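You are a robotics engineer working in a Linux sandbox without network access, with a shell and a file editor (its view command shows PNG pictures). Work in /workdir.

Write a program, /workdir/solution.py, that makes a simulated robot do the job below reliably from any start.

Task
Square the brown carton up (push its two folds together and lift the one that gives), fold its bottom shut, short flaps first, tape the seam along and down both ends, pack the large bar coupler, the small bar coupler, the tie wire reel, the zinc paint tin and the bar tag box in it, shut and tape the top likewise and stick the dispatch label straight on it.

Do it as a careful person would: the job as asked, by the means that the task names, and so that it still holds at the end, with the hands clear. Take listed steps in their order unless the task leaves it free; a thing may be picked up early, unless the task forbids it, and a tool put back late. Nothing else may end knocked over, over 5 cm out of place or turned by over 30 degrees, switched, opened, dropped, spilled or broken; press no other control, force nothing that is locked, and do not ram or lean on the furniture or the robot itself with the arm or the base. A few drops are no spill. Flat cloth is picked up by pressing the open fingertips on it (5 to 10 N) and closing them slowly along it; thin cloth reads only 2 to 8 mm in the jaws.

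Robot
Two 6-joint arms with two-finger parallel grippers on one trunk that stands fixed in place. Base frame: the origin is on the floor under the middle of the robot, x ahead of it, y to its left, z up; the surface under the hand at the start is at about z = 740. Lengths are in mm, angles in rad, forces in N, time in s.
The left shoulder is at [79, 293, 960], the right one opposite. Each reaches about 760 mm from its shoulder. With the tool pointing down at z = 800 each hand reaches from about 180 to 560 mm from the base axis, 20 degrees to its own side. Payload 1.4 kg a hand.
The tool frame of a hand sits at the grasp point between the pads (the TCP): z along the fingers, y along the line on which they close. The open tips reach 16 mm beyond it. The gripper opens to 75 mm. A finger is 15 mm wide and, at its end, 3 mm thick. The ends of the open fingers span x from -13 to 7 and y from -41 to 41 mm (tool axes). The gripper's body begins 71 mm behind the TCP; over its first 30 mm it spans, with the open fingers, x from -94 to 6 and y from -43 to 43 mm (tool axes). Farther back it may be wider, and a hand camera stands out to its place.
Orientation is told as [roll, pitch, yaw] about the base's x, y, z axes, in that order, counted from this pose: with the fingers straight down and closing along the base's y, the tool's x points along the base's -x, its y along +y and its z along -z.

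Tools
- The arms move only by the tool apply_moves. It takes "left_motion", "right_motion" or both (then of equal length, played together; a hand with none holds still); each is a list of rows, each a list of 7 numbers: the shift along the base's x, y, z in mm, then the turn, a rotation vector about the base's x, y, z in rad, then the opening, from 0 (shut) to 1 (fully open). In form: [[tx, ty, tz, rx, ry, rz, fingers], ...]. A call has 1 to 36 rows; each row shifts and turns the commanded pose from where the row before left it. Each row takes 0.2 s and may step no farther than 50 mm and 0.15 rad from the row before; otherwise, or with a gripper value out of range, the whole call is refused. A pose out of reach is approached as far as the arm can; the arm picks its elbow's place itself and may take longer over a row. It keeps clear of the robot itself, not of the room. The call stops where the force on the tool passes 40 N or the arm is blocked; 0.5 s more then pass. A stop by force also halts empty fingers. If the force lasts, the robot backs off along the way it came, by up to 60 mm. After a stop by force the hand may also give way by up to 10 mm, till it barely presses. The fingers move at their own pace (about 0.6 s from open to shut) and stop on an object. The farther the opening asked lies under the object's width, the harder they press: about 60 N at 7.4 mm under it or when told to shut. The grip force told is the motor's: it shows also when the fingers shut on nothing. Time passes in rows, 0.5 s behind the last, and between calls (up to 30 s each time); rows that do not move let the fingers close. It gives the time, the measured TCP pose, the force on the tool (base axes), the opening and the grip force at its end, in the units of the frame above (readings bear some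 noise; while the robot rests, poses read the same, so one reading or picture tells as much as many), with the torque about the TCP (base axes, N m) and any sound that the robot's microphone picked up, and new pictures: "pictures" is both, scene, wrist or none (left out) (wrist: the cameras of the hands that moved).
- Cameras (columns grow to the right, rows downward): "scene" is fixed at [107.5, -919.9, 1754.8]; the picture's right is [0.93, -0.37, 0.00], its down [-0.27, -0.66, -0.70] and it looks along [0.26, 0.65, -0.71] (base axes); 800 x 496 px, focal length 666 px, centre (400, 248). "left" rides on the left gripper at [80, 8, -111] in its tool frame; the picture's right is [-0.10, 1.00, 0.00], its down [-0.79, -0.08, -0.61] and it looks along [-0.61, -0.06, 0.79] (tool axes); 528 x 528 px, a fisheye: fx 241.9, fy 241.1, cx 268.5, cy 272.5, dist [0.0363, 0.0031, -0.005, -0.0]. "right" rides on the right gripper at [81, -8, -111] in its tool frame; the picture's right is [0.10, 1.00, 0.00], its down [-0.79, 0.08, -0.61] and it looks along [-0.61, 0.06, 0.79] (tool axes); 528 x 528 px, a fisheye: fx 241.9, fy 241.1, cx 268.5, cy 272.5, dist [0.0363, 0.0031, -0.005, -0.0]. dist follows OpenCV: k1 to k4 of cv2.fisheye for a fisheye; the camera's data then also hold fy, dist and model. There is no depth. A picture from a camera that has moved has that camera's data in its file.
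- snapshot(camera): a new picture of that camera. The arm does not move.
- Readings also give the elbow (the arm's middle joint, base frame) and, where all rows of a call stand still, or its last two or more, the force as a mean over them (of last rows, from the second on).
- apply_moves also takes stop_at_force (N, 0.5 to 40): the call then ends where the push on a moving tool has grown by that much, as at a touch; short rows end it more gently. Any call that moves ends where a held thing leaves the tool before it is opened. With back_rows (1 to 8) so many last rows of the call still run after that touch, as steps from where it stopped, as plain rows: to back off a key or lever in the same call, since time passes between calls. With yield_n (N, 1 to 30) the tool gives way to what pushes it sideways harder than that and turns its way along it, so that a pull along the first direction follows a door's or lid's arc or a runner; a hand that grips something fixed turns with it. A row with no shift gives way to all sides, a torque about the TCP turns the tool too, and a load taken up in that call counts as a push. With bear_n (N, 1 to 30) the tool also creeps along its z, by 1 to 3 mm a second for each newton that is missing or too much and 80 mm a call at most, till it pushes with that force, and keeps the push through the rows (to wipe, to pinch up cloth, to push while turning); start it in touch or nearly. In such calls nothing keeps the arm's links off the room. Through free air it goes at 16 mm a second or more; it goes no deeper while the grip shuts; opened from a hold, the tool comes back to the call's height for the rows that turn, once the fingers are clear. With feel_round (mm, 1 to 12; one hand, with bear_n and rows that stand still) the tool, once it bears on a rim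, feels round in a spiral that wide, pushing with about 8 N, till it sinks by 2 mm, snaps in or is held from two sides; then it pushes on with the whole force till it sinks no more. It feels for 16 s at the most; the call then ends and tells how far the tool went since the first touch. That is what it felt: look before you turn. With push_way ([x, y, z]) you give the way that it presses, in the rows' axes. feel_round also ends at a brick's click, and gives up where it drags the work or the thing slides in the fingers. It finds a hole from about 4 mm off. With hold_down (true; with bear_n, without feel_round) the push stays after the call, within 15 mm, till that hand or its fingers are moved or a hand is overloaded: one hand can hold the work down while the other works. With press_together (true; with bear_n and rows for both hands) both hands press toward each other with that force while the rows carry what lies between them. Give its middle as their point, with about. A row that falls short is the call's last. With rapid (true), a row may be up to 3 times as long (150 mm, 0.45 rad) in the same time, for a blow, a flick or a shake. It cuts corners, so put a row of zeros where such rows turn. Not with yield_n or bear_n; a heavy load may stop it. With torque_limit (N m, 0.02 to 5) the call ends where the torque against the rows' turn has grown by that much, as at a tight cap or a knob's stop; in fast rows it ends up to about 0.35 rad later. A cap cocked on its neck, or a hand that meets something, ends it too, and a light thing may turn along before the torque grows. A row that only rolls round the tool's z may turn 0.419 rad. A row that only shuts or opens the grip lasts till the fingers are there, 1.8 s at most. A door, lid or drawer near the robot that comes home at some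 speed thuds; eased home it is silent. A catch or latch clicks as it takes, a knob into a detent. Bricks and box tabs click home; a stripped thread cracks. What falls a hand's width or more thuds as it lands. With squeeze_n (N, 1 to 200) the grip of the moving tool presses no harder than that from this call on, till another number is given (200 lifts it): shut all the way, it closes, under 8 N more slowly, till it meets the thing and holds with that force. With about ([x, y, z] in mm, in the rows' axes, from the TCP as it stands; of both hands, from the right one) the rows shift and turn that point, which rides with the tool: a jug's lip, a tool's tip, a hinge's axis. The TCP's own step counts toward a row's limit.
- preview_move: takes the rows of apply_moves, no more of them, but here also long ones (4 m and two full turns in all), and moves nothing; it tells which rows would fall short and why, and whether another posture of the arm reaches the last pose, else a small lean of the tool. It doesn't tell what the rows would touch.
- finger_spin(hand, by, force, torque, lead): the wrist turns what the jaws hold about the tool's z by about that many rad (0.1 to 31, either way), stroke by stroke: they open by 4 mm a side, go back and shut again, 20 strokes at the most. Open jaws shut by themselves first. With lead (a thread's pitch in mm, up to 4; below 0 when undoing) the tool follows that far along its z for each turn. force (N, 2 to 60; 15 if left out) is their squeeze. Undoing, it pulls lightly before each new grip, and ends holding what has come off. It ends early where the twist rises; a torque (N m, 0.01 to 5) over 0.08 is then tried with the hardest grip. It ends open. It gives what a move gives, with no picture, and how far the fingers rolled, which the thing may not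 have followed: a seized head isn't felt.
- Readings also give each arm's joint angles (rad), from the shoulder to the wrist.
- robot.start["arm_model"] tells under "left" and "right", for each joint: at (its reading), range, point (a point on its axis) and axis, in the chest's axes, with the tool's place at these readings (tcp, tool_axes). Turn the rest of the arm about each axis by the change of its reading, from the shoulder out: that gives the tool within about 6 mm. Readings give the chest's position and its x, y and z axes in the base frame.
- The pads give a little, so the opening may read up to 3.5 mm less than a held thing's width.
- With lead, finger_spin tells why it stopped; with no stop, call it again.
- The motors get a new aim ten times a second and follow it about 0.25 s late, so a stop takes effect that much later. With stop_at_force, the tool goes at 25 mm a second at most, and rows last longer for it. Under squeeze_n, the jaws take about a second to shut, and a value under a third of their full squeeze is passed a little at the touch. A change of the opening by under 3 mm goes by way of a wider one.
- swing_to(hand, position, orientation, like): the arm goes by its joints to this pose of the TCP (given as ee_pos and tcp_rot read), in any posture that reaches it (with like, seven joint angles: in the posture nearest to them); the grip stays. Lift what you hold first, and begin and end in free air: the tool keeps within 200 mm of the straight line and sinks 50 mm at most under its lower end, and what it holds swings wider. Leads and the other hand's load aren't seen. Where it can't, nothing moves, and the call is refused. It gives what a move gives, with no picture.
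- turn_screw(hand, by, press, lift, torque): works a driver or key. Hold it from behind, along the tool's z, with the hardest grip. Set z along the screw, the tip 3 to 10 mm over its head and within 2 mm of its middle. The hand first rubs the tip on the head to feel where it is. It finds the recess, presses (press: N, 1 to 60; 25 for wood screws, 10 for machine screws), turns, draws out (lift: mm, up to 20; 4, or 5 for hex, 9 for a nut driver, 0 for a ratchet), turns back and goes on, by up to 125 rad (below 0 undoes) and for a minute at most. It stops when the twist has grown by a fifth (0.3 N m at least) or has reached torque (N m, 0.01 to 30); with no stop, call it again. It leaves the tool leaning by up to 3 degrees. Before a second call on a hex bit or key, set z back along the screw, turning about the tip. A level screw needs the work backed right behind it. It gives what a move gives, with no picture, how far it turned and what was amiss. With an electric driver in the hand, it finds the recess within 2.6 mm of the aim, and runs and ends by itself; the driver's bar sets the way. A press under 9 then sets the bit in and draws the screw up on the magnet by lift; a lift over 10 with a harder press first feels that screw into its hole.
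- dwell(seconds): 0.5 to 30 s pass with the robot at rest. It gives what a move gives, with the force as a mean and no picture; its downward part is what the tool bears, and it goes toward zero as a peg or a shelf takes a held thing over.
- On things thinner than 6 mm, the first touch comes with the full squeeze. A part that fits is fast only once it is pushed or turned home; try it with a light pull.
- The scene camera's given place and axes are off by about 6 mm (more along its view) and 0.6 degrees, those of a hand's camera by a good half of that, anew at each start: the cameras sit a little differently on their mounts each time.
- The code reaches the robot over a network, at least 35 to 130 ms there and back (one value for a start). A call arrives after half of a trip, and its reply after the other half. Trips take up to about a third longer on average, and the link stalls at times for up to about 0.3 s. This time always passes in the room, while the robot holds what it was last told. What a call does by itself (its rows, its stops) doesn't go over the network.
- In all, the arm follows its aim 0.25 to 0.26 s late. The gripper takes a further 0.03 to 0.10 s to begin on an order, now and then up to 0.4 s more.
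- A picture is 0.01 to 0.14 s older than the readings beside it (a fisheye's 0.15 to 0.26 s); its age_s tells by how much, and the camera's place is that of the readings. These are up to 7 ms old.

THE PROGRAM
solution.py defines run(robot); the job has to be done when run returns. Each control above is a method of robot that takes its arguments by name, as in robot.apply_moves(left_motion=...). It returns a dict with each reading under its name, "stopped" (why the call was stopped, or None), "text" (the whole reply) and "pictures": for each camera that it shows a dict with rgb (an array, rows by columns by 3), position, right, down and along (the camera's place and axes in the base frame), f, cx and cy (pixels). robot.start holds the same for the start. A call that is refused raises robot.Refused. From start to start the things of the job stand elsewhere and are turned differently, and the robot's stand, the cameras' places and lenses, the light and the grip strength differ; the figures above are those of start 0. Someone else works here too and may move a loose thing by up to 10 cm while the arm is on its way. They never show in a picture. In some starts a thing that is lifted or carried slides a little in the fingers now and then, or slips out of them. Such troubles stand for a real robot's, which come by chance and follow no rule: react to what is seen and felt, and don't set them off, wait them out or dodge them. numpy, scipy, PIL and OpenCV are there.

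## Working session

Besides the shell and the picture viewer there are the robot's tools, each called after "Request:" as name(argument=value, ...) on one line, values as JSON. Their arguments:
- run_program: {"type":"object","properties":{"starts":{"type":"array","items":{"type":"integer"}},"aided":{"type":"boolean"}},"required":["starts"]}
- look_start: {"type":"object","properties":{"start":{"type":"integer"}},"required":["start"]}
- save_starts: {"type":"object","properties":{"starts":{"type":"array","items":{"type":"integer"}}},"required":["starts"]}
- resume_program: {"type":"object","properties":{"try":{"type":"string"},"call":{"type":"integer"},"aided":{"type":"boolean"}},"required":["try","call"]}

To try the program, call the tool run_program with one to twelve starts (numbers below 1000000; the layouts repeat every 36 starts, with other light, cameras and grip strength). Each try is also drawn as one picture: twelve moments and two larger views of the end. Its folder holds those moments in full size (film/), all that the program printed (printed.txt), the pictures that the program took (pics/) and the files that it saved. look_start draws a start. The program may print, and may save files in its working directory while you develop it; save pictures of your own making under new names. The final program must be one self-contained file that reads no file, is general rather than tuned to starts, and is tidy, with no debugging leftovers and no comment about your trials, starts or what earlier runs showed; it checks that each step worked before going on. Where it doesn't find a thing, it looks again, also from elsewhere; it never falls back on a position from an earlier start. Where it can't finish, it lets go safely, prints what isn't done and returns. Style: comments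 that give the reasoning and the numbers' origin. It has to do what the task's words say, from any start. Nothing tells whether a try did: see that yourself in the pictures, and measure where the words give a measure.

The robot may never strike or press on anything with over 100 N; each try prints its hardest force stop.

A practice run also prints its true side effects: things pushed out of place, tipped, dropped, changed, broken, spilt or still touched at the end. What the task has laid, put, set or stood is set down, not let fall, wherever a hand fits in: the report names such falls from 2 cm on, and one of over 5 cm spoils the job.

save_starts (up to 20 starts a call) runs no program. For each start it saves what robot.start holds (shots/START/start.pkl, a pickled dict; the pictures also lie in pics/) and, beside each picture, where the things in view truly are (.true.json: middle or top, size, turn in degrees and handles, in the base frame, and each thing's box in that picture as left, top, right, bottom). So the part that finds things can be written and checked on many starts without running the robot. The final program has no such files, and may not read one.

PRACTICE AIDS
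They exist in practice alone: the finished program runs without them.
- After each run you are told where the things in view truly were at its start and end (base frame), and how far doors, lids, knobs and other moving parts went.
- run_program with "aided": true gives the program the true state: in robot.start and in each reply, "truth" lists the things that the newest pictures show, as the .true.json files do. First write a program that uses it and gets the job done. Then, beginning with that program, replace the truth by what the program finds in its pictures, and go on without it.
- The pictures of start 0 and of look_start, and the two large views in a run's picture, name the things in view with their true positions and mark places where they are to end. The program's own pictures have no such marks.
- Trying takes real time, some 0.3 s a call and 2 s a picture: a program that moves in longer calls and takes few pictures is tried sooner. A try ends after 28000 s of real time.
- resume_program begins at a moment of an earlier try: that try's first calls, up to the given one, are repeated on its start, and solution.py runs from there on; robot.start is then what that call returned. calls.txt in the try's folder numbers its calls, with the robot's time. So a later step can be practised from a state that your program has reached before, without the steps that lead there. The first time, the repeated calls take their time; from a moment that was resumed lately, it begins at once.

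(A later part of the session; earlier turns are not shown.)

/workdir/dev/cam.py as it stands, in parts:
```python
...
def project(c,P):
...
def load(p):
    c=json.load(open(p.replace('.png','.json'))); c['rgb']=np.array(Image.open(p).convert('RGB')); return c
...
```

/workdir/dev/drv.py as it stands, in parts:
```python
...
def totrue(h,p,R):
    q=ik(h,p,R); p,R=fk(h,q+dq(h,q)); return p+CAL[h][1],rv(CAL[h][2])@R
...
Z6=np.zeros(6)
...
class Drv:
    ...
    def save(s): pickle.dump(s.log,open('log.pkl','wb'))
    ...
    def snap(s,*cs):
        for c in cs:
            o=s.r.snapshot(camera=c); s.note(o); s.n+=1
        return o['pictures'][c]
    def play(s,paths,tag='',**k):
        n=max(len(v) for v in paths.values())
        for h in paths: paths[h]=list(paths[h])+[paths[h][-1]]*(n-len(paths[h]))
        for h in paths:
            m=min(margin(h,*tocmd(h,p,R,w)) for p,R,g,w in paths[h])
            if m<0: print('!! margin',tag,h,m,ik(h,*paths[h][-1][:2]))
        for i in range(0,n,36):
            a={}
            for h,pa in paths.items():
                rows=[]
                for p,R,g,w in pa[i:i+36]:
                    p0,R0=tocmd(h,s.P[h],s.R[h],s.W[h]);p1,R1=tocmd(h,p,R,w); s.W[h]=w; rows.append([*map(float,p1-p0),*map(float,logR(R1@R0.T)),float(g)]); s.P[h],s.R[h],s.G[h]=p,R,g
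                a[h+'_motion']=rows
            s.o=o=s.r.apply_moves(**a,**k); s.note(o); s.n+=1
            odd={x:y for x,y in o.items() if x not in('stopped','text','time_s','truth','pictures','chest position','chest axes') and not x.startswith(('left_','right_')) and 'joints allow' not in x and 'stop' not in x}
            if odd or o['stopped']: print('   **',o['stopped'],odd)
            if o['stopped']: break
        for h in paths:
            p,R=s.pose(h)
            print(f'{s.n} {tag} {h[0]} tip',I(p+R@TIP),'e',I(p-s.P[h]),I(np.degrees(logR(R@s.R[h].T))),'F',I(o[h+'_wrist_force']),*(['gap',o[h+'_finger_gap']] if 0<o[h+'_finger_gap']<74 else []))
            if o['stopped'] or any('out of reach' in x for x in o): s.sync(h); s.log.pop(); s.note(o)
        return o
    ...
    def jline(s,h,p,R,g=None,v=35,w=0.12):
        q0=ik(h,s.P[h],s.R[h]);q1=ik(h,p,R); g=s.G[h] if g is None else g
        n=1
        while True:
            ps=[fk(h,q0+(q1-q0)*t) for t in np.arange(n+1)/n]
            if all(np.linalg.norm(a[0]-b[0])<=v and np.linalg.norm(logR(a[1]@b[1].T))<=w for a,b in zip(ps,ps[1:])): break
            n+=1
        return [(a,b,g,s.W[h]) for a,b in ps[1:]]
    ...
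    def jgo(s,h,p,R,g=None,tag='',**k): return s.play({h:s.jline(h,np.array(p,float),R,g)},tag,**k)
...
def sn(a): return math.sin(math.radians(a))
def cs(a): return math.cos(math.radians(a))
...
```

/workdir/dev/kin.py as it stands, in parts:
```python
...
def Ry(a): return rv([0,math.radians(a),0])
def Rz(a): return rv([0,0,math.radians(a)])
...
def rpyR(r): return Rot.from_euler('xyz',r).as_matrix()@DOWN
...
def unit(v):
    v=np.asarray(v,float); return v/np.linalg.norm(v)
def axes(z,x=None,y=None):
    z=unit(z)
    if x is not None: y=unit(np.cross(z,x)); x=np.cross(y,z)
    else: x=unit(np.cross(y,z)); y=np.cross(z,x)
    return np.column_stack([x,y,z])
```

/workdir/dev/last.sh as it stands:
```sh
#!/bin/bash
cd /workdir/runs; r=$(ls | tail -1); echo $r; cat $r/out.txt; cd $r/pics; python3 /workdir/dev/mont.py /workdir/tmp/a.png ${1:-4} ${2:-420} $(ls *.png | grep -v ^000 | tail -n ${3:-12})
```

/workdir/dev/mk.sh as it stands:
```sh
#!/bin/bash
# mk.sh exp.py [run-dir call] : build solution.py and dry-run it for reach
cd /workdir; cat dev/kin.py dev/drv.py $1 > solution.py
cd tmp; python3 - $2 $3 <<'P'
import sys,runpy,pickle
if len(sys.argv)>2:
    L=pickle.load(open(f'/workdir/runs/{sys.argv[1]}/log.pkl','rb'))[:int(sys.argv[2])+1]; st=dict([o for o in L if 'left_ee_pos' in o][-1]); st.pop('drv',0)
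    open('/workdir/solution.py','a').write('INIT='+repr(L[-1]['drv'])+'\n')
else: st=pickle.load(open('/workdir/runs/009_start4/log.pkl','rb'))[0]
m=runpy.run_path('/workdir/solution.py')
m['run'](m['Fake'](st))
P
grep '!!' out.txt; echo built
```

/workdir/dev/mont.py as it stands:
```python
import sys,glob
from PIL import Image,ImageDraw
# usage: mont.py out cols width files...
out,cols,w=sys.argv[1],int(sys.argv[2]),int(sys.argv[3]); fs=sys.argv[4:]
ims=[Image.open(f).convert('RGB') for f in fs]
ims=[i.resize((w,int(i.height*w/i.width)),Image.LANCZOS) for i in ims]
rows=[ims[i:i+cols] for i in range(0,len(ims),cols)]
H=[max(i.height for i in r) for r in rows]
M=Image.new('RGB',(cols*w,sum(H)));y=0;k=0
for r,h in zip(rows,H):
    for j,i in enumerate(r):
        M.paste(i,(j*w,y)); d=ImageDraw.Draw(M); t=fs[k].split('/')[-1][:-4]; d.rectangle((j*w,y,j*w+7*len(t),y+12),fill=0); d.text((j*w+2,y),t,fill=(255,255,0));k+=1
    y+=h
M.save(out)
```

View /workdir/tmp/a.png

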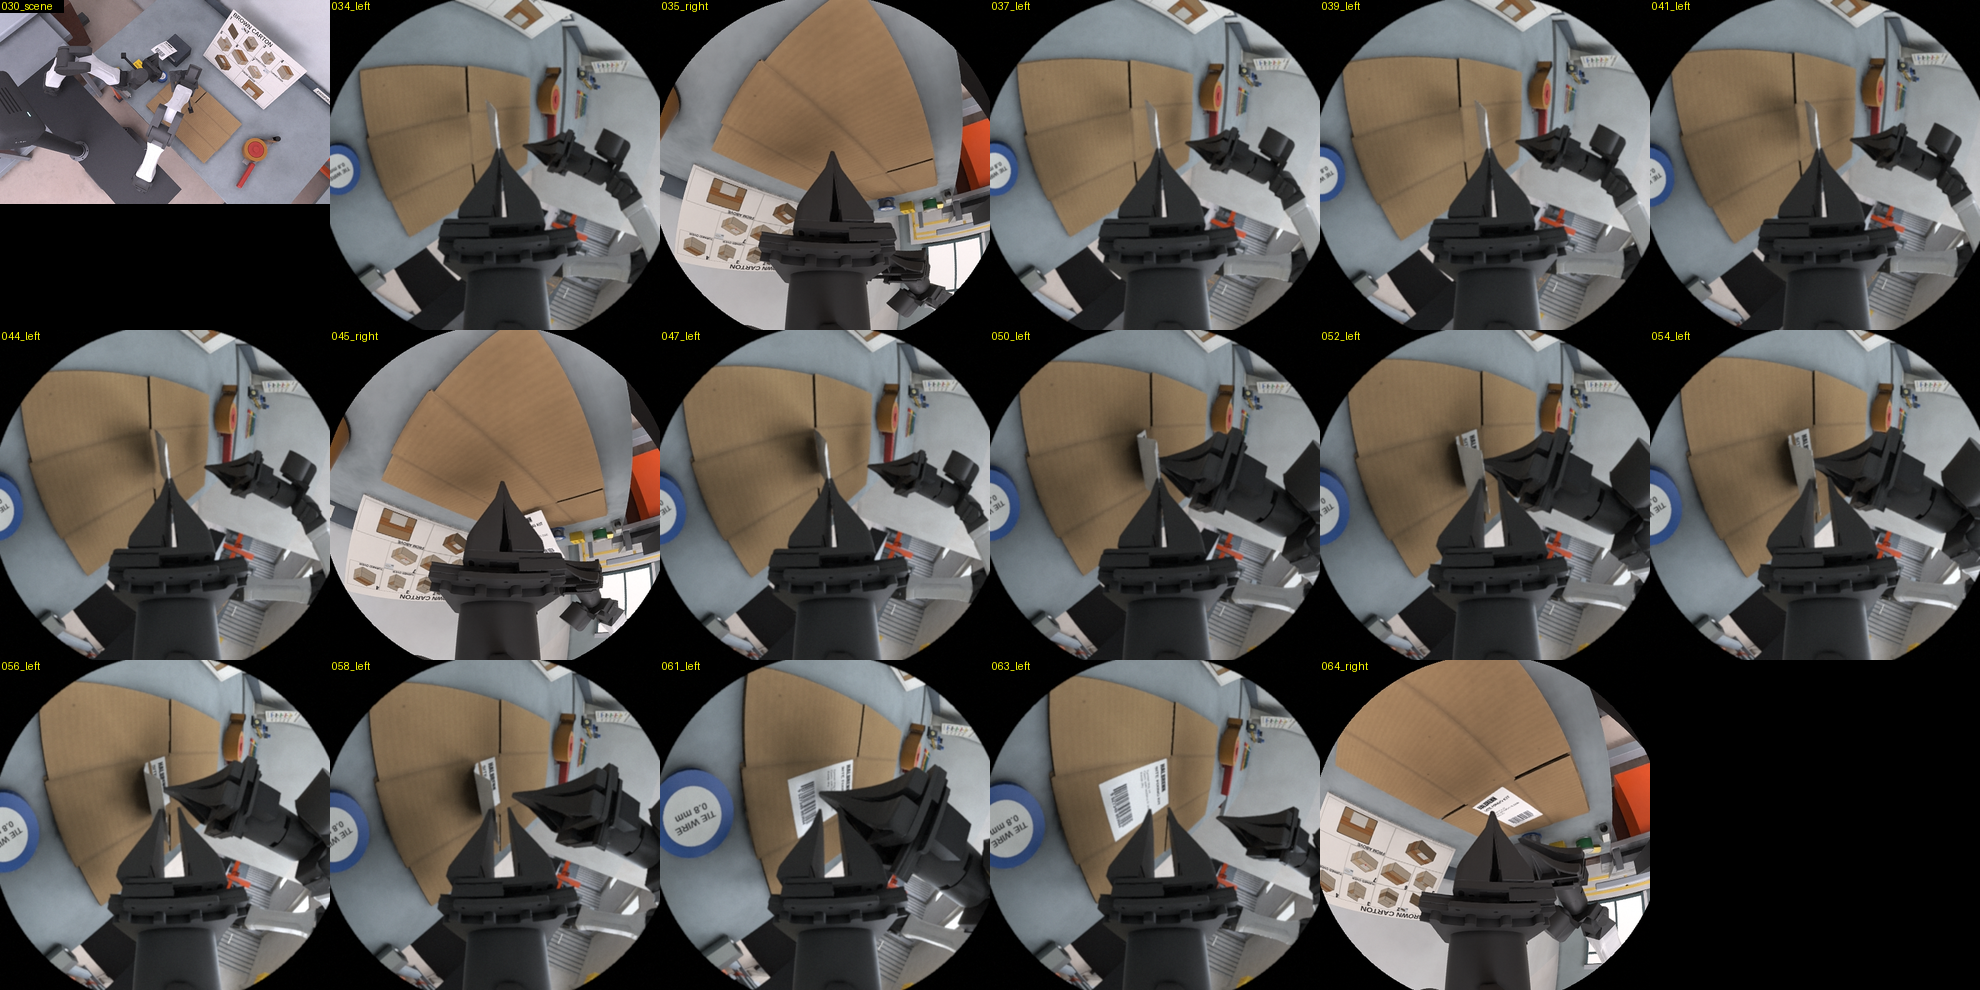

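```bash
cd /workdir
cat > dev/p25.py <<'E'
def exp(d):
    z=np.array([cs(40),sn(40),0]); ax=np.array([470,-110,900.])
    def pose(r):
        R=axes(z,x=[0,0,-1])@Rz(r); return ax+44.1*R[:,0],R
    mid=ax-z*90
    RL=axes([0.45,-0.45,-.78],x=[0,0,-1]); RL=axes([.5,-.55,-.6],x=[0,0,-1])
    al=RL@np.array([-.61,-.06,.79]); al=RL@unit([-.15,0,1]); cam=mid-al*290
    d.play({'left':d.jline('left',cam-RL@np.array([80,8,-111.]),RL,1)})
    d.jgo('right',*pose(-110),1)
    for g,rs in((1,np.linspace(-110,110,8)),(0,np.linspace(110,-110,8))):
        for r in rs:
            d.play({'right':d.jline('right',*pose(r),g)+[(*pose(r),g,Z6)]*3});d.snap('left')
E
bash dev/mk.sh dev/p25.py; cat tmp/out.txt | head -3
```

```text
!! margin  right -0.1920754597001304 [ 0.3  0.8  2.5 -1.7  1.2 -1.9]
!! margin  right -0.19207545970012996 [ 0.3  0.8  2.5 -1.7  1.2 -1.9]
!! margin  right -0.19186047102831094 [ 0.3  0.8  2.5 -1.7  1.2 -1.4]
!! margin  right -0.19108411712666262 [ 0.3  0.8  2.5 -1.7  1.2 -0.8]
!! margin  right -0.19133499937360865 [ 0.3  0.8  2.5 -1.7  1.2 -0.3]
!! margin  right -0.19231701431980475 [ 0.3  0.8  2.5 -1.7  1.2  0.3]
!! margin  right -0.19357888106184107 [ 0.3  0.8  2.5 -1.7  1.2  0.8]
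!! margin  right -0.19475131146448565 [ 0.3  0.8  2.5 -1.7  1.2  1.4]
!! margin  right -0.19548994028726407 [ 0.3  0.8  2.5 -1.7  1.2  1.9]
!! margin  right -0.19548994028726407 [ 0.3  0.8  2.5 -1.7  1.2  1.9]
!! margin  right -0.19538987929319718 [ 0.3  0.8  2.5 -1.7  1.2  1.4]
!! margin  right -0.1945417556126423 [ 0.3  0.8  2.5 -1.7  1.2  0.8]
!! margin  right -0.19332149824026335 [ 0.3  0.8  2.5 -1.7  1.2  0.3]
!! margin  right -0.19208722107582488 [ 0.3  0.8  2.5 -1.7  1.2 -0.3]
!! margin  right -0.19119994614153168 [ 0.3  0.8  2.5 -1.7  1.2 -0.8]
!! margin  right -0.19119291716096587 [ 0.3  0.8  2.5 -1.7  1.2 -1.4]
!! margin  right -0.19207545970012996 [ 0.3  0.8  2.5 -1.7  1.2 -1.9]
built
   ** None {'arm_model': {'left': {'at': [0.35989, 0.35046, 0.0, 1.49697, 1.29189, 1.56312, 0.35867], 'range': [[-2.58309, 3.01942], [-1.53589, 2.05949], [0.0, 0.0], [0.03491, 3.05433], [-1.53589, 1.53589], [0.03491, 3.10669], [-2.05949, 2.05949]], 'point': [[60.0, 300.0, -40.9], [78.7, 292.9, 0.0], [78.7, 292.9, 0.0], [163.6, 261.0, 247.9], [399.5, 172.3, 238.8], [436.6, 158.3, 164.9], [399.6, 171.9, 129.5]], 'axis': [[0.0, 0.0, -1.0], [0.3521, 0.936, 0.0], [0.0, 0.0, 0.0], [0.3521, 0.936, 0.0], [0.3521, 0.936, 0.0], [0.936, -0.3521, 0.0023], [0.0006, 0.0081, 1.0]], 'slides': [False, False, False, False, False, False, False], 'tcp': [355.5, 170.9, -1.5], 'tool_axes': [[-1.0, 0.0012, 0.0006], [0.0012, 1.0, -0.0081], [-0.0006, -0.0081, -1.0]]}, 'right': {'at': [0.70756, 0.17, 0.0, 1.51128, 1.45526, 1.56329, 0.70616], 'range': [[-2.58309, 3.01942], [-1.53589, 2.05949], [0.0, 0.0], [0.03491, 3.05433], [-1.53589, 1.53589], [0.03491, 3.10669], [-2.05949, 2.05949]], 'point': [[60.0, -300.0, -40.9], [75.2, -287.0, 0.0], [75.2, -287.0, 0.0], [109.1, -258.0, 260.2], [299.2, -95.4, 292.8],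 [329.5, -69.5, 219.0], [299.5, -94.8, 183.5]], 'axis': [[0.0, 0.0, 1.0], [-0.65, 0.7599, 0.0], [0.0, 0.0, 0.0], [-0.65, 0.7599, 0.0], [-0.65, 0.7599, 0.0], [-0.7599, -0.65, -0.0051], [-0.001, 0.009, -1.0]], 'slides': [False, False, False, False, False, False, False], 'tcp': [255.3, -93.7, 52.6], 'tool_axes': [[-1.0, -0.0015, 0.0009], [-0.0015, 1.0, 0.009], [-0.001, 0.009, -1.0]]}}}
1  l tip 328,-99,1030 e 0,0,-0 -0,-0,-0 F -0,1,-1
!! margin  right -0.1920754597001304 [ 0.3  0.8  2.5 -1.7  1.2 -1.9]
```

```bash
cd /workdir; sed -i 's/cs(40),sn(40),0\]); ax=np.array(\[470,-110,900.\])/cs(40),sn(40),0]); ax=np.array([560,-60,930.])/' dev/p25.py; sed -i "s/'chest position','chest axes')/'chest position','chest axes','arm_model')/" dev/drv.py; bash dev/mk.sh dev/p25.py; head -3 tmp/out.txt
```

```text
built
1  l tip 418,-49,1060 e 0,0,-0 -0,-0,-0 F -0,1,-1
2  r tip 598,-81,945 e -0,-0,-0 -0,0,-0 F 0,0,-1
3  r tip 598,-81,945 e -0,-0,-0 -0,0,-0 F 0,0,-1
```

Request:
run_program(starts=[4])

```text
start 4: the program ran to its end; ended at 21 s after 34 calls; force stops 0; side effects: none; picture: runs/049_start4/film.png
truly, at the start (base frame, mm): brown carton middle [460.0, -145.0, 742.0], turned -90.0 degrees; large bar coupler middle [297.0, 89.0, 756.0], turned -177.0 degrees; brown carton inside top [415.0, -145.0, 828.0], turned -90.0 degrees; small bar coupler middle [340.0, 220.0, 753.0], turned -120.0 degrees; tie wire reel middle [488.0, 22.0, 755.0], turned 95.0 degrees; zinc paint tin middle [362.0, 138.0, 760.0], turned 86.0 degrees; bar tag box middle [444.0, 137.0, 755.0], turned 88.0 degrees; dispatch label middle [605.0, 70.0, 815.0], turned -90.0 degrees; brown carton left bottom flap middle [370.0, -110.0, 749.0], turned to 0.0 degrees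 (shut 90.0, open 0.0); brown carton front bottom flap middle [366.0, -145.0, 742.0], turned to 0.0 degrees (shut 90.0, open 0.0); brown carton left wall middle [460.0, -110.0, 749.0], turned to 2.0 degrees (shut 90.0, open 0.0); label feeder middle [631.0, 70.0, 777.0], turned -90.0 degrees; brown carton back bottom flap middle [366.0, -315.0, 752.0], turned to 0.0 degrees (shut 90.0, open 0.0); brown carton left top flap middle [550.0, -110.0, 749.0], turned to 0.0 degrees (shut 90.0, open 0.0); brown carton back wall middle [460.0, -315.0, 752.0], turned to 178.0 degrees (shut 90.0, open 0.0); brown carton front top flap middle [554.0, -145.0, 742.0], turned to 0.0 degrees (shut 90.0, open 0.0)
truly, at the end (base frame, mm): brown carton middle [460.0, -145.0, 742.0], turned -90.0 degrees; large bar coupler middle [297.0, 89.0, 756.0], turned -177.0 degrees; brown carton inside top [415.0, -145.0, 828.0], turned -90.0 degrees; small bar coupler middle [340.0, 220.0, 753.0], turned -120.0 degrees; tie wire reel middle [488.0, 22.0, 755.0], turned 95.0 degrees; zinc paint tin middle [362.0, 138.0, 760.0], turned 86.0 degrees; bar tag box middle [444.0, 137.0, 755.0], turned 88.0 degrees; dispatch label middle [605.0, 70.0, 815.0], turned -90.0 degrees; brown carton left bottom flap middle [370.0, -110.0, 749.0], turned to 0.0 degrees (shut 90.0, open 0.0); brown carton front bottom flap middle [366.0, -145.0, 742.0], turned to 0.0 degrees (shut 90.0, open 0.0); brown carton left wall middle [460.0, -110.0, 749.0], turned to 2.0 degrees (shut 90.0, open 0.0); brown carton left top flap middle [550.0, -110.0, 749.0], turned to 0.0 degrees (shut 90.0, open 0.0); label feeder middle [631.0, 70.0, 777.0], turned -90.0 degrees; brown carton back bottom flap middle [366.0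, -315.0, 752.0], turned to 0.0 degrees (shut 90.0, open 0.0); brown carton front top flap middle [554.0, -145.0, 742.0], turned to 0.0 degrees (shut 90.0, open 0.0); brown carton back wall middle [460.0, -315.0, 752.0], turned to 178.0 degrees (shut 90.0, open 0.0)
truly, parts that move: brown carton left bottom flap turns from 90 (shut) to 0 (open) degrees: 0 at the start, 0 to 0 on the way, 0 at the end; brown carton front bottom flap turns from 90 (shut) to 0 (open) degrees: 0 at the start, 0 to 0 on the way, 0 at the end; brown carton left wall turns from 90 (shut) to 0 (open) degrees: 2 at the start, 2 to 2 on the way, 2 at the end; brown carton back bottom flap turns from 90 (shut) to 0 (open) degrees: 0 at the start, 0 to 0 on the way, 0 at the end; brown carton left top flap turns from 90 (shut) to 0 (open) degrees: 0 at the start, 0 to 0 on the way, 0 at the end; brown carton back wall turns from 90 (shut) to 0 (open) degrees: 178 at the start, 178 to 178 on the way, 178 at the end; brown carton front top flap turns from 90 (shut) to 0 (open) degrees: 0 at the start, 0 to 0 on the way, 0 at the end
```

```bash
cd /workdir; bash dev/last.sh 6 330 16 | tail -5
```

```text
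29  r tip 258,-93,996 e -324,-8,112 7,96,-67 F 1,1,-1
   ** None {'right hand out of reach, approached as far as the arm can': 'row 1 (row 1: the arm would meet the other arm; short by 24.0 mm and 0.087 rad)'}
31  r tip 258,-93,996 e -331,-0,91 36,97,-90 F 0,1,0
   ** None {'right hand out of reach, approached as far as the arm can': 'row 1 (row 1: the arm would meet the other arm; short by 21.0 mm and 0.087 rad)'}
33  r tip 258,-93,996 e -330,-1,67 67,92,-110 F 0,-0,-1
```

View /workdir/tmp/a.png

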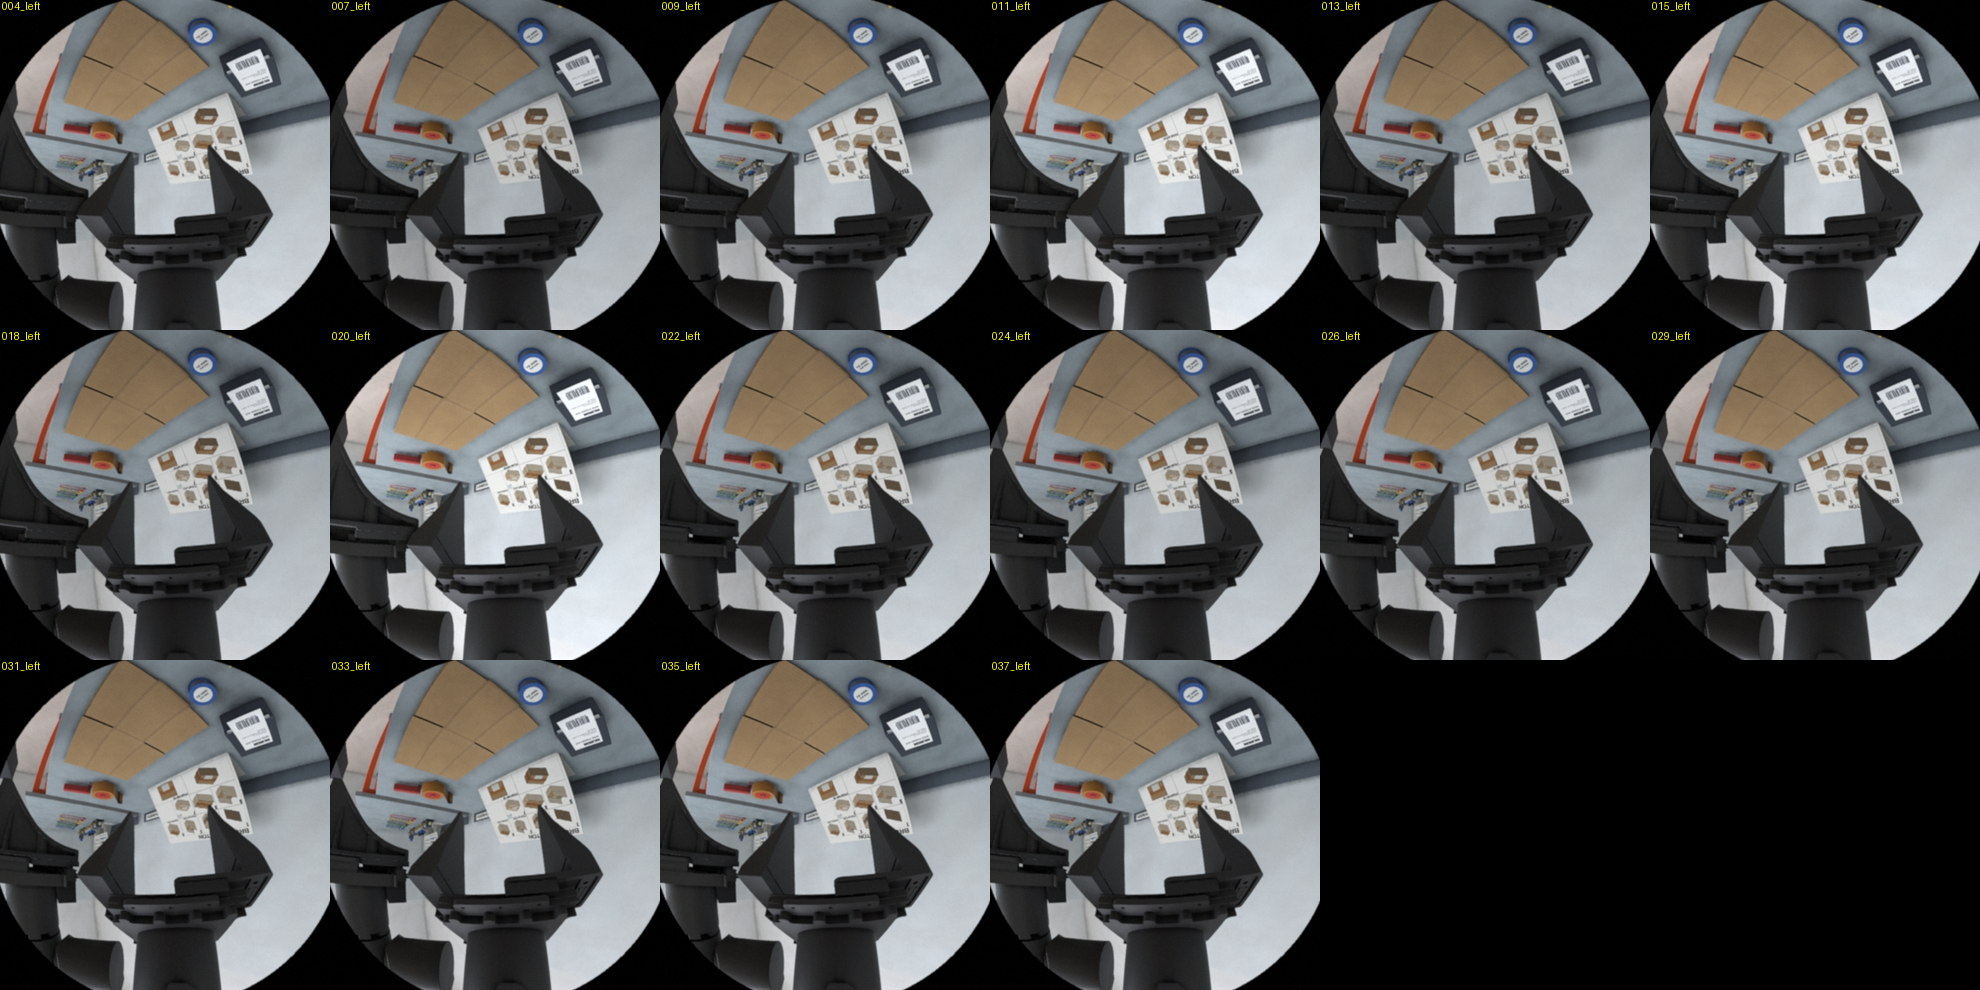

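```bash
cd /workdir; cat > dev/p25.py <<'E'
def exp(d):
    t0=time.time()
    z=np.array([cs(40),sn(40),0]); ax=np.array([560,-60,930.])
    def pose(r):
        R=axes(z,x=[0,0,-1])@Rz(r); return ax+44.1*R[:,0],R
    mid=ax-z*90
    RL=axes([.6,-.72,-.25],x=[0,0,1]) if 0 else axes([.6,-.72,-.9],x=[0,0,-1])
    RL=axes([.3,-.36,-.9],x=[0,0,-1])
    al=RL@unit([-.45,0,1]); cam=mid-al*300
    RL=axes([.9,-.2,-.55],x=[-.5,-.9,0]);cam=mid-unit([.5,-.6,-.62])*280
    d.jgo('right',*pose(-110),1)
    d.play({'left':d.jline('left',cam-RL@np.array([80,8,-111.]),RL,0)})
    for g,rs in((1,np.linspace(-110,110,8)),(0,np.linspace(110,-110,8))):
        for r in rs:
            d.play({'right':d.jline('right',*pose(r),g)+[(*pose(r),g,Z6)]*3});d.snap('left')
    print('wall',t0,time.time(),RL.T@unit(mid-cam))
E
bash dev/mk.sh dev/p25.py; head -2 tmp/out.txt; tail -1 tmp/out.txt
```

```text
built
1  r tip 598,-81,945 e -0,-0,-0 -0,0,-0 F 0,0,-1
2  l tip 484,102,1056 e 0,-0,-0 0,-0,0 F -0,1,-1
wall 1798000658.6140423 1798000659.1426032 [0.5 0.1 0.9]
```

```bash
cd /workdir; python3 - <<'P'
s=open('dev/p25.py').read()
a=s.index("    RL=axes([.6,-.72,-.25]"); b=s.index("    d.jgo('right',*pose(-110),1)")
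s=s[:a]+"    v=unit([.5,-.6,-.62]);RL=axes(v,x=[0,0,-1])@Ry(12);cam=mid-v*290\n"+s[b:]
open('dev/p25.py','w').write(s)
P
bash dev/mk.sh dev/p25.py; head -2 tmp/out.txt; tail -1 tmp/out.txt
```

```text
built
1  r tip 598,-81,945 e -0,-0,-0 -0,0,-0 F 0,0,-1
2  l tip 431,-59,1064 e 0,0,0 -0,0,-0 F -0,1,-1
wall 1798000696.8235989 1798000697.345976 [-0.2  0.   1. ]
```

Request:
run_program(starts=[4,40,76], aided=true)

```text
start 4: the program ran to its end; ended at 46 s after 34 calls; force stops 0; side effects: none; picture: runs/050_start4/film.png
truly, at the start (base frame, mm): brown carton middle [460.0, -145.0, 742.0], turned -90.0 degrees; large bar coupler middle [297.0, 89.0, 756.0], turned -177.0 degrees; brown carton inside top [415.0, -145.0, 828.0], turned -90.0 degrees; small bar coupler middle [340.0, 220.0, 753.0], turned -120.0 degrees; tie wire reel middle [488.0, 22.0, 755.0], turned 95.0 degrees; zinc paint tin middle [362.0, 138.0, 760.0], turned 86.0 degrees; bar tag box middle [444.0, 137.0, 755.0], turned 88.0 degrees; dispatch label middle [605.0, 70.0, 815.0], turned -90.0 degrees; brown carton left bottom flap middle [370.0, -110.0, 749.0], turned to 0.0 degrees (shut 90.0, open 0.0); brown carton front bottom flap middle [366.0, -145.0, 742.0], turned to 0.0 degrees (shut 90.0, open 0.0); brown carton left wall middle [460.0, -110.0, 749.0], turned to 2.0 degrees (shut 90.0, open 0.0); label feeder middle [631.0, 70.0, 777.0], turned -90.0 degrees; brown carton back bottom flap middle [366.0, -315.0, 752.0], turned to 0.0 degrees (shut 90.0, open 0.0); brown carton left top flap middle [550.0, -110.0, 749.0], turned to 0.0 degrees (shut 90.0, open 0.0); brown carton back wall middle [460.0, -315.0, 752.0], turned to 178.0 degrees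 (shut 90.0, open 0.0); brown carton front top flap middle [554.0, -145.0, 742.0], turned to 0.0 degrees (shut 90.0, open 0.0)
truly, at the end (base frame, mm): brown carton middle [460.0, -145.0, 742.0], turned -90.0 degrees; large bar coupler middle [297.0, 89.0, 756.0], turned -177.0 degrees; brown carton inside top [415.0, -145.0, 828.0], turned -90.0 degrees; small bar coupler middle [340.0, 220.0, 753.0], turned -120.0 degrees; tie wire reel middle [488.0, 22.0, 755.0], turned 95.0 degrees; zinc paint tin middle [362.0, 138.0, 760.0], turned 86.0 degrees; bar tag box middle [444.0, 137.0, 755.0], turned 88.0 degrees; dispatch label middle [605.0, 70.0, 815.0], turned -90.0 degrees; brown carton left top flap middle [550.0, -110.0, 749.0], turned to 0.0 degrees (shut 90.0, open 0.0); brown carton front top flap middle [554.0, -145.0, 742.0], turned to 0.0 degrees (shut 90.0, open 0.0); brown carton left wall middle [460.0, -110.0, 749.0], turned to 2.0 degrees (shut 90.0, open 0.0); label feeder middle [631.0, 70.0, 777.0], turned -90.0 degrees; brown carton left bottom flap middle [370.0, -110.0, 749.0], turned to 0.0 degrees (shut 90.0, open 0.0); brown carton back top flap middle [554.0, -315.0, 752.0], turned to 0.0 degrees (shut 90.0, open 0.0); brown carton front bottom flap middle [366.0, -145.0, 742.0], turned to 0.0 degrees (shut 90.0, open 0.0); leaflet middle [829.0, -250.0, 873.0], turned -90.0 degrees
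truly, parts that move: brown carton left bottom flap turns from 90 (shut) to 0 (open) degrees: 0 at the start, 0 to 0 on the way, 0 at the end; brown carton front bottom flap turns from 90 (shut) to 0 (open) degrees: 0 at the start, 0 to 0 on the way, 0 at the end; brown carton left wall turns from 90 (shut) to 0 (open) degrees: 2 at the start, 2 to 2 on the way, 2 at the end; brown carton back bottom flap turns from 90 (shut) to 0 (open) degrees: 0 at the start, 0 to 0 on the way, 0 at the end; brown carton left top flap turns from 90 (shut) to 0 (open) degrees: 0 at the start, 0 to 0 on the way, 0 at the end; brown carton back wall turns from 90 (shut) to 0 (open) degrees: 178 at the start, 178 to 178 on the way, 178 at the end; brown carton front top flap turns from 90 (shut) to 0 (open) degrees: 0 at the start, 0 to 0 on the way, 0 at the end; brown carton back top flap turns from 90 (shut) to 0 (open) degrees: 0 at the start, 0 to 0 on the way, 0 at the end

start 40: the program ran to its end; ended at 47 s after 34 calls; force stops 0; side effects: none; picture: runs/050_start40/film.png
truly, at the start (base frame, mm): large bar coupler middle [297.0, 89.0, 756.0], turned -177.0 degrees; brown carton inside top [415.0, -145.0, 828.0], turned -90.0 degrees; small bar coupler middle [340.0, 220.0, 753.0], turned -120.0 degrees; tie wire reel middle [488.0, 22.0, 755.0], turned 95.0 degrees; zinc paint tin middle [362.0, 138.0, 760.0], turned 86.0 degrees; bar tag box middle [444.0, 137.0, 755.0], turned 88.0 degrees; dispatch label middle [605.0, 70.0, 815.0], turned -90.0 degrees; brown carton left bottom flap middle [370.0, -110.0, 749.0], turned to 0.0 degrees (shut 90.0, open 0.0); brown carton front bottom flap middle [366.0, -145.0, 742.0], turned to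 0.0 degrees (shut 90.0, open 0.0); brown carton left wall middle [460.0, -110.0, 749.0], turned to 2.0 degrees (shut 90.0, open 0.0); brown carton back bottom flap middle [366.0, -315.0, 752.0], turned to 0.0 degrees (shut 90.0, open 0.0); label feeder middle [631.0, 70.0, 777.0], turned -90.0 degrees; brown carton left top flap middle [550.0, -110.0, 749.0], turned to 0.0 degrees (shut 90.0, open 0.0); brown carton back wall middle [460.0, -315.0, 752.0], turned to 178.0 degrees (shut 90.0, open 0.0); brown carton front top flap middle [554.0, -145.0, 742.0], turned to 0.0 degrees (shut 90.0, open 0.0)
truly, at the end (base frame, mm): brown carton middle [460.0, -145.0, 742.0], turned -90.0 degrees; large bar coupler middle [297.0, 89.0, 756.0], turned -177.0 degrees; brown carton inside top [415.0, -145.0, 828.0], turned -90.0 degrees; small bar coupler middle [340.0, 220.0, 753.0], turned -120.0 degrees; tie wire reel middle [488.0, 22.0, 755.0], turned 95.0 degrees; zinc paint tin middle [362.0, 138.0, 760.0], turned 86.0 degrees; bar tag box middle [444.0, 137.0, 755.0], turned 88.0 degrees; dispatch label middle [605.0, 70.0, 815.0], turned -90.0 degrees; brown carton left top flap middle [550.0, -110.0, 749.0], turned to 0.0 degrees (shut 90.0, open 0.0); brown carton front top flap middle [554.0, -145.0, 742.0], turned to 0.0 degrees (shut 90.0, open 0.0); brown carton left wall middle [460.0, -110.0, 749.0], turned to 2.0 degrees (shut 90.0, open 0.0); label feeder middle [631.0, 70.0, 777.0], turned -90.0 degrees; brown carton left bottom flap middle [370.0, -110.0, 749.0], turned to 0.0 degrees (shut 90.0, open 0.0); brown carton back top flap middle [554.0, -315.0, 752.0], turned to 0.0 degrees (shut 90.0, open 0.0); brown carton front bottom flap middle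 [366.0, -145.0, 742.0], turned to 0.0 degrees (shut 90.0, open 0.0); leaflet middle [829.0, -250.0, 873.0], turned -90.0 degrees
truly, parts that move: brown carton left bottom flap turns from 90 (shut) to 0 (open) degrees: 0 at the start, 0 to 0 on the way, 0 at the end; brown carton front bottom flap turns from 90 (shut) to 0 (open) degrees: 0 at the start, 0 to 0 on the way, 0 at the end; brown carton left wall turns from 90 (shut) to 0 (open) degrees: 2 at the start, 2 to 2 on the way, 2 at the end; brown carton back bottom flap turns from 90 (shut) to 0 (open) degrees: 0 at the start, 0 to 0 on the way, 0 at the end; brown carton left top flap turns from 90 (shut) to 0 (open) degrees: 0 at the start, 0 to 0 on the way, 0 at the end; brown carton back wall turns from 90 (shut) to 0 (open) degrees: 178 at the start, 178 to 178 on the way, 178 at the end; brown carton front top flap turns from 90 (shut) to 0 (open) degrees: 0 at the start, 0 to 0 on the way, 0 at the end; brown carton back top flap turns from 90 (shut) to 0 (open) degrees: 0 at the start, 0 to 0 on the way, 0 at the end

start 76: the program ran to its end; ended at 48 s after 34 calls; force stops 0; side effects: none; picture: runs/050_start76/film.png
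truly, at the start (base frame, mm): brown carton middle [460.0, -145.0, 742.0], turned -90.0 degrees; large bar coupler middle [297.0, 89.0, 756.0], turned -177.0 degrees; brown carton inside top [415.0, -145.0, 828.0], turned -90.0 degrees; small bar coupler middle [340.0, 220.0, 753.0], turned -120.0 degrees; tie wire reel middle [488.0, 22.0, 755.0], turned 95.0 degrees; zinc paint tin middle [362.0, 138.0, 760.0], turned 86.0 degrees; bar tag box middle [444.0, 137.0, 755.0], turned 88.0 degrees; dispatch label middle [605.0, 70.0, 815.0], turned -90.0 degrees; brown carton front bottom flap middle [366.0, -145.0, 742.0], turned to 0.0 degrees (shut 90.0, open 0.0); brown carton left bottom flap middle [370.0, -110.0, 749.0], turned to 0.0 degrees (shut 90.0, open 0.0); brown carton back bottom flap middle [366.0, -315.0, 752.0], turned to 0.0 degrees (shut 90.0, open 0.0); brown carton left wall middle [460.0, -110.0, 749.0], turned to 2.0 degrees (shut 90.0, open 0.0); brown carton back wall middle [460.0, -315.0, 752.0], turned to 178.0 degrees (shut 90.0, open 0.0); brown carton front top flap middle [554.0, -145.0, 742.0], turned to 0.0 degrees (shut 90.0, open 0.0); brown carton left top flap middle [550.0, -110.0, 749.0], turned to 0.0 degrees (shut 90.0, open 0.0); brown carton back top flap middle [554.0, -315.0, 752.0], turned to 0.0 degrees (shut 90.0, open 0.0)
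truly, at the end (base frame, mm): brown carton middle [460.0, -145.0, 742.0], turned -90.0 degrees; large bar coupler middle [297.0, 89.0, 756.0], turned -177.0 degrees; brown carton inside top [415.0, -145.0, 828.0], turned -90.0 degrees; small bar coupler middle [340.0, 220.0, 753.0], turned -120.0 degrees; tie wire reel middle [488.0, 22.0, 755.0], turned 95.0 degrees; zinc paint tin middle [362.0, 138.0, 760.0], turned 86.0 degrees; bar tag box middle [444.0, 137.0, 755.0], turned 88.0 degrees; dispatch label middle [605.0, 70.0, 815.0], turned -90.0 degrees; brown carton left top flap middle [550.0, -110.0, 749.0], turned to 0.0 degrees (shut 90.0, open 0.0); brown carton front top flap middle [554.0, -145.0, 742.0], turned to 0.0 degrees (shut 90.0, open 0.0); brown carton left wall middle [460.0, -110.0, 749.0], turned to 2.0 degrees (shut 90.0, open 0.0); label feeder middle [631.0, 70.0, 777.0], turned -90.0 degrees; brown carton left bottom flap middle [370.0, -110.0, 749.0], turned to 0.0 degrees (shut 90.0, open 0.0); brown carton back top flap middle [554.0, -315.0, 752.0], turned to 0.0 degrees (shut 90.0, open 0.0); brown carton front bottom flap middle [366.0, -145.0, 742.0], turned to 0.0 degrees (shut 90.0, open 0.0); leaflet middle [829.0, -250.0, 873.0], turned -90.0 degrees
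truly, parts that move: brown carton front bottom flap turns from 90 (shut) to 0 (open) degrees: 0 at the start, 0 to 0 on the way, 0 at the end; brown carton left bottom flap turns from 90 (shut) to 0 (open) degrees: 0 at the start, 0 to 0 on the way, 0 at the end; brown carton back bottom flap turns from 90 (shut) to 0 (open) degrees: 0 at the start, 0 to 0 on the way, 0 at the end; brown carton left wall turns from 90 (shut) to 0 (open) degrees: 2 at the start, 2 to 2 on the way, 2 at the end; brown carton back wall turns from 90 (shut) to 0 (open) degrees: 178 at the start, 178 to 178 on the way, 178 at the end; brown carton front top flap turns from 90 (shut) to 0 (open) degrees: 0 at the start, 0 to 0 on the way, 0 at the end; brown carton left top flap turns from 90 (shut) to 0 (open) degrees: 0 at the start, 0 to 0 on the way, 0 at the end; brown carton back top flap turns from 90 (shut) to 0 (open) degrees: 0 at the start, 0 to 0 on the way, 0 at the end
```

```bash
cd /workdir; tail -qn1 runs/050*/out.txt; grep -c '\*\*' runs/050*/out.txt; cd runs/050_start4/pics; python3 /workdir/dev/mont.py /workdir/tmp/a.png 6 330 $(ls *.png | grep -v ^000 | tail -n 16)
```

```text
wall 1798000739.586935 1798000827.502817 [-0.2  0.   1. ]
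wall 1798000736.5115228 1798000827.4789371 [-0.2  0.   1. ]
wall 1798000740.954758 1798000833.7218335 [-0.2  0.   1. ]
runs/050_start4/out.txt:0
runs/050_start40/out.txt:0
runs/050_start76/out.txt:0
```

View /workdir/tmp/a.png

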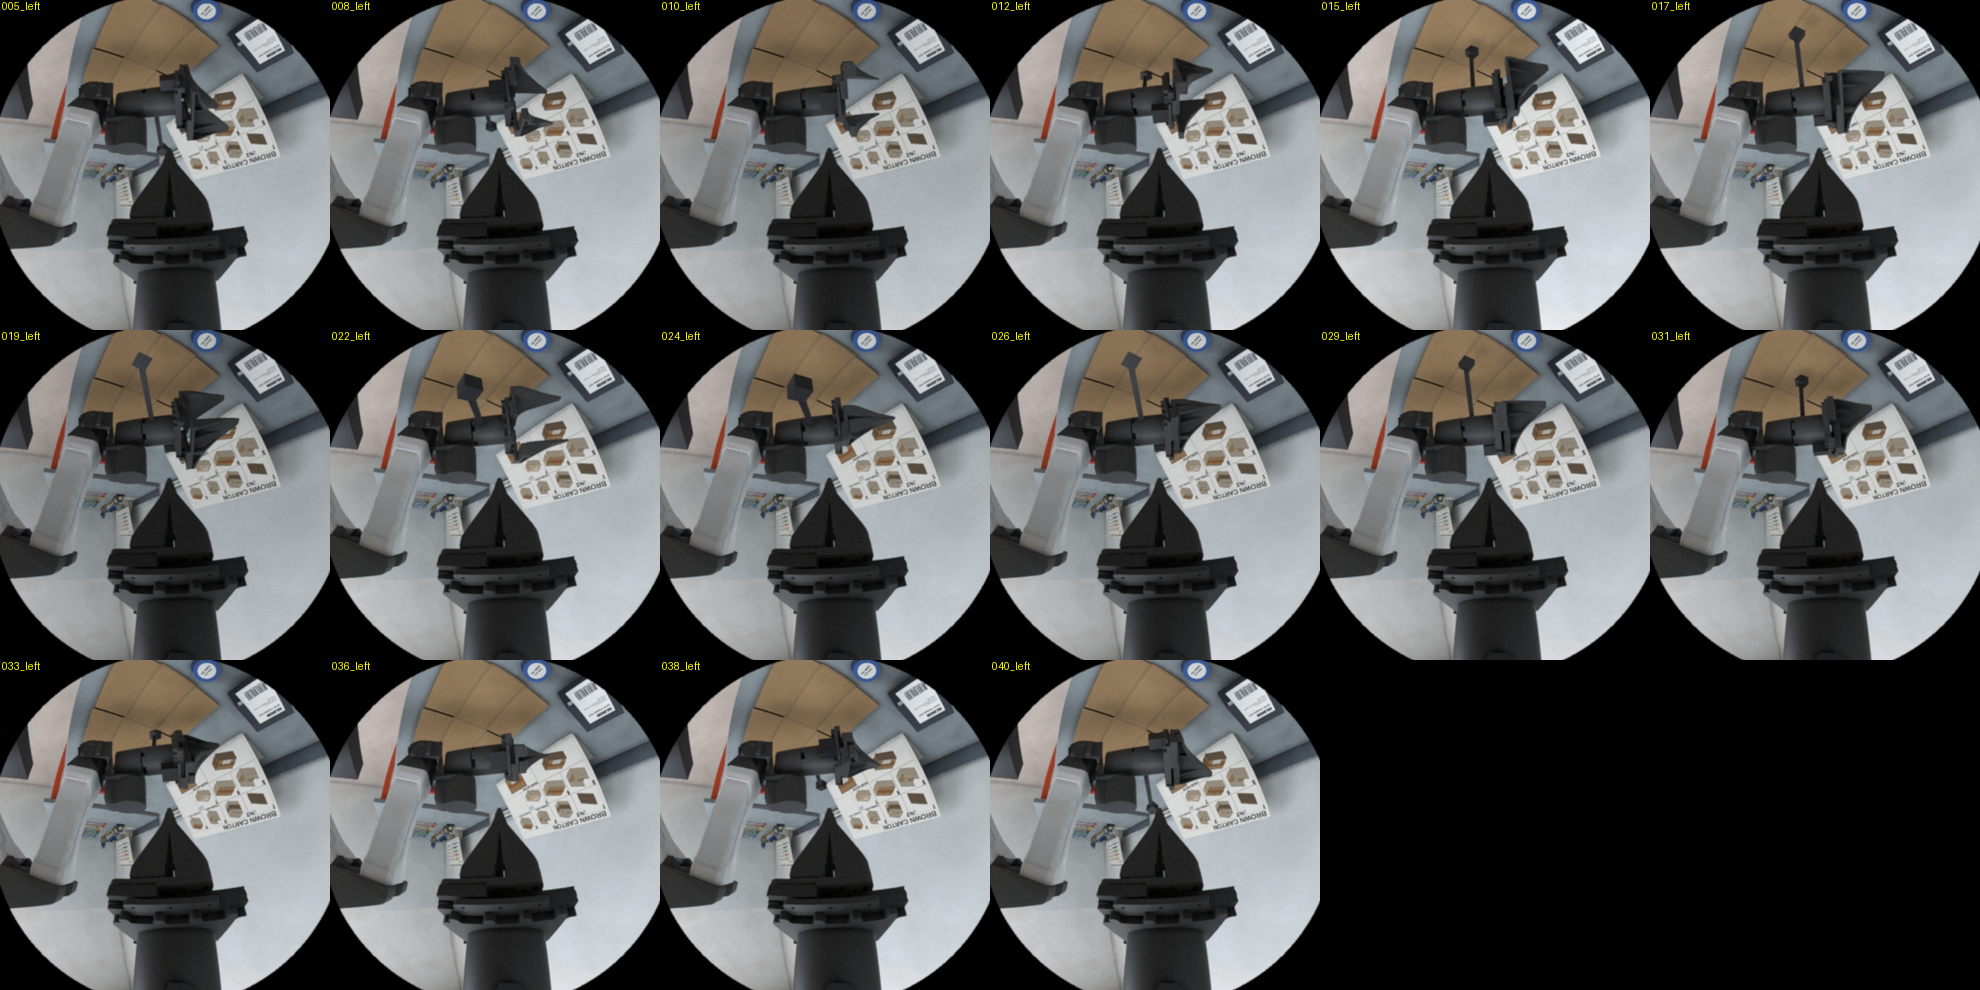

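```bash
cd /workdir; cat > tmp/carve.py <<'E'
import sys,glob; sys.path.insert(0,'dev')
exec(open('dev/kin.py').read()); exec(open('dev/drv.py').read())
from cam import *
L=pickle.load(open('runs/050_start4/log.pkl','rb'))
fs=sorted(f for f in glob.glob('runs/050_start4/pics/*_left.png') if '000_' not in f)
mv_=[o for o in L[1:] if 'right_ee_pos' in o]
print(len(fs),len(mv_),len(L))
os_=[L[3+2*i] for i in range(16)]
xs=np.arange(-130,120,2.);ys=np.arange(-90,90,2.);zs=np.arange(-190,30,2.)
G=np.stack(np.meshgrid(xs,ys,zs,indexing='ij'),-1).astype(np.float32)
outs=[]
for k in(0,8):
    cnt=np.zeros(G.shape[:3],np.uint8)
    for f,o in list(zip(fs,os_))[k:k+8]:
        c=load(f)
        pr,Rr=np.array(o['left_ee_pos']),rpyR(o['left_tcp_rot']);pt,Rt=totrue('left',pr,Rr);D=Rt@Rr.T
        c['position']=pt+D@(np.array(c['position'])-pr)
        for a in('right','down','along'): c[a]=D@np.array(c[a])
        p,R=totrue('right',np.array(o['right_ee_pos']),rpyR(o['right_tcp_rot']))
        uv=np.clip(np.round(project(c,p+G@R.T)).astype(int),0,527)
        im=c['rgb'].astype(int);m=(im.max(2)<112)&(im.max(2)-im.min(2)<14)|(im.max(2)<70)
        m=cv2.morphologyEx(m.astype(np.uint8),cv2.MORPH_CLOSE,np.ones((3,3)));m=cv2.dilate(m,np.ones((2,2)))
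        cnt+=m[uv[...,1],uv[...,0]]
    V=cnt>=8
    print('open' if k==0 else 'shut')
    for j in range(len(zs)-1,-1,-4):
        s=V[:,:,j]
        if s.any(): print(int(zs[j]),'x',xs[s.any(1)][[0,-1]],'y',ys[s.any(0)][[0,-1]],end=' | ')
    print()
    outs.append(np.hstack([V.any(1).T,V.any(0).T]+[V[:110,:,np.argmin(abs(zs-z))] for z in(-20,-40,-60,-76,-90,-120)]))
Image.fromarray((255-255*np.vstack(outs)).astype(np.uint8)).resize((outs[0].shape[1]*2,440),0).save('tmp/a.png')
E
python3 tmp/carve.py
```

```text
16 18 35
open
12 x [-2.  4.] y [-38. -36.] | 4 x [-10.   6.] y [-40. -34.] | -4 x [-20.   8.] y [-42.  42.] | -12 x [-28.  10.] y [-46.  44.] | -20 x [-36.  12.] y [-50.  48.] | -28 x [-44.  12.] y [-54.  50.] | -36 x [-56.  14.] y [-60.  54.] | -44 x [-70.  16.] y [-66.  58.] | -52 x [-90.  14.] y [-70.  62.] | -60 x [-98.  10.] y [-64.  66.] | -68 x [-92.   8.] y [-56.  60.] | -76 x [-92.  10.] y [-44.  48.] | -84 x [-90.   0.] y [-42.  46.] | -92 x [-90. -14.] y [-26.  28.] | -100 x [-92. -14.] y [-24.  28.] | -108 x [-72.  92.] y [-26.  28.] | -116 x [-68. 100.] y [-26.  32.] | -124 x [-68.  98.] y [-32.  28.] | -132 x [-70.  88.] y [-26.  26.] | -140 x [-74. -14.] y [-32.  30.] | -148 x [-98. -14.] y [-50.  30.] | -156 x [-108.  -14.] y [-90.  30.] | -164 x [-104.  -14.] y [-58.  30.] | -172 x [-120.  -14.] y [-64.  30.] | -180 x [-122.  -14.] y [-64.  30.] | -188 x [-122.  -18.] y [-62.  26.] | 
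shut
12 x [-4.  0.] y [0. 2.] | 4 x [-14.   4.] y [-2.  4.] | -4 x [-22.  10.] y [-4.  8.] | -12 x [-30.  10.] y [-6. 12.] | -20 x [-36.  10.] y [-12.  14.] | -28 x [-44.  10.] y [-16.  18.] | -36 x [-54.  24.] y [-22.  22.] | -44 x [-72.  16.] y [-28.  26.] | -52 x [-92.  10.] y [-30.  30.] | -60 x [-94.  10.] y [-40.  36.] | -68 x [-96.   8.] y [-40.  40.] | -76 x [-94.  10.] y [-44.  48.] | -84 x [-90.   0.] y [-38.  46.] | -92 x [-90. -14.] y [-24.  28.] | -100 x [-92. -14.] y [-24.  28.] | -108 x [-72.  94.] y [-24.  28.] | -116 x [-68. 100.] y [-26.  32.] | -124 x [-68.  98.] y [-30.  28.] | -132 x [-68.  88.] y [-26.  28.] | -140 x [-76. -14.] y [-34.  30.] | -148 x [-98. -14.] y [-50.  30.] | -156 x [-108.  -14.] y [-90.  30.] | -164 x [-120.  -14.] y [-60.  30.] | -172 x [-120.  -14.] y [-64.  30.] | -180 x [-122.  -14.] y [-64.  30.] | -188 x [-122.  -18.] y [-62.  24.] | 
```

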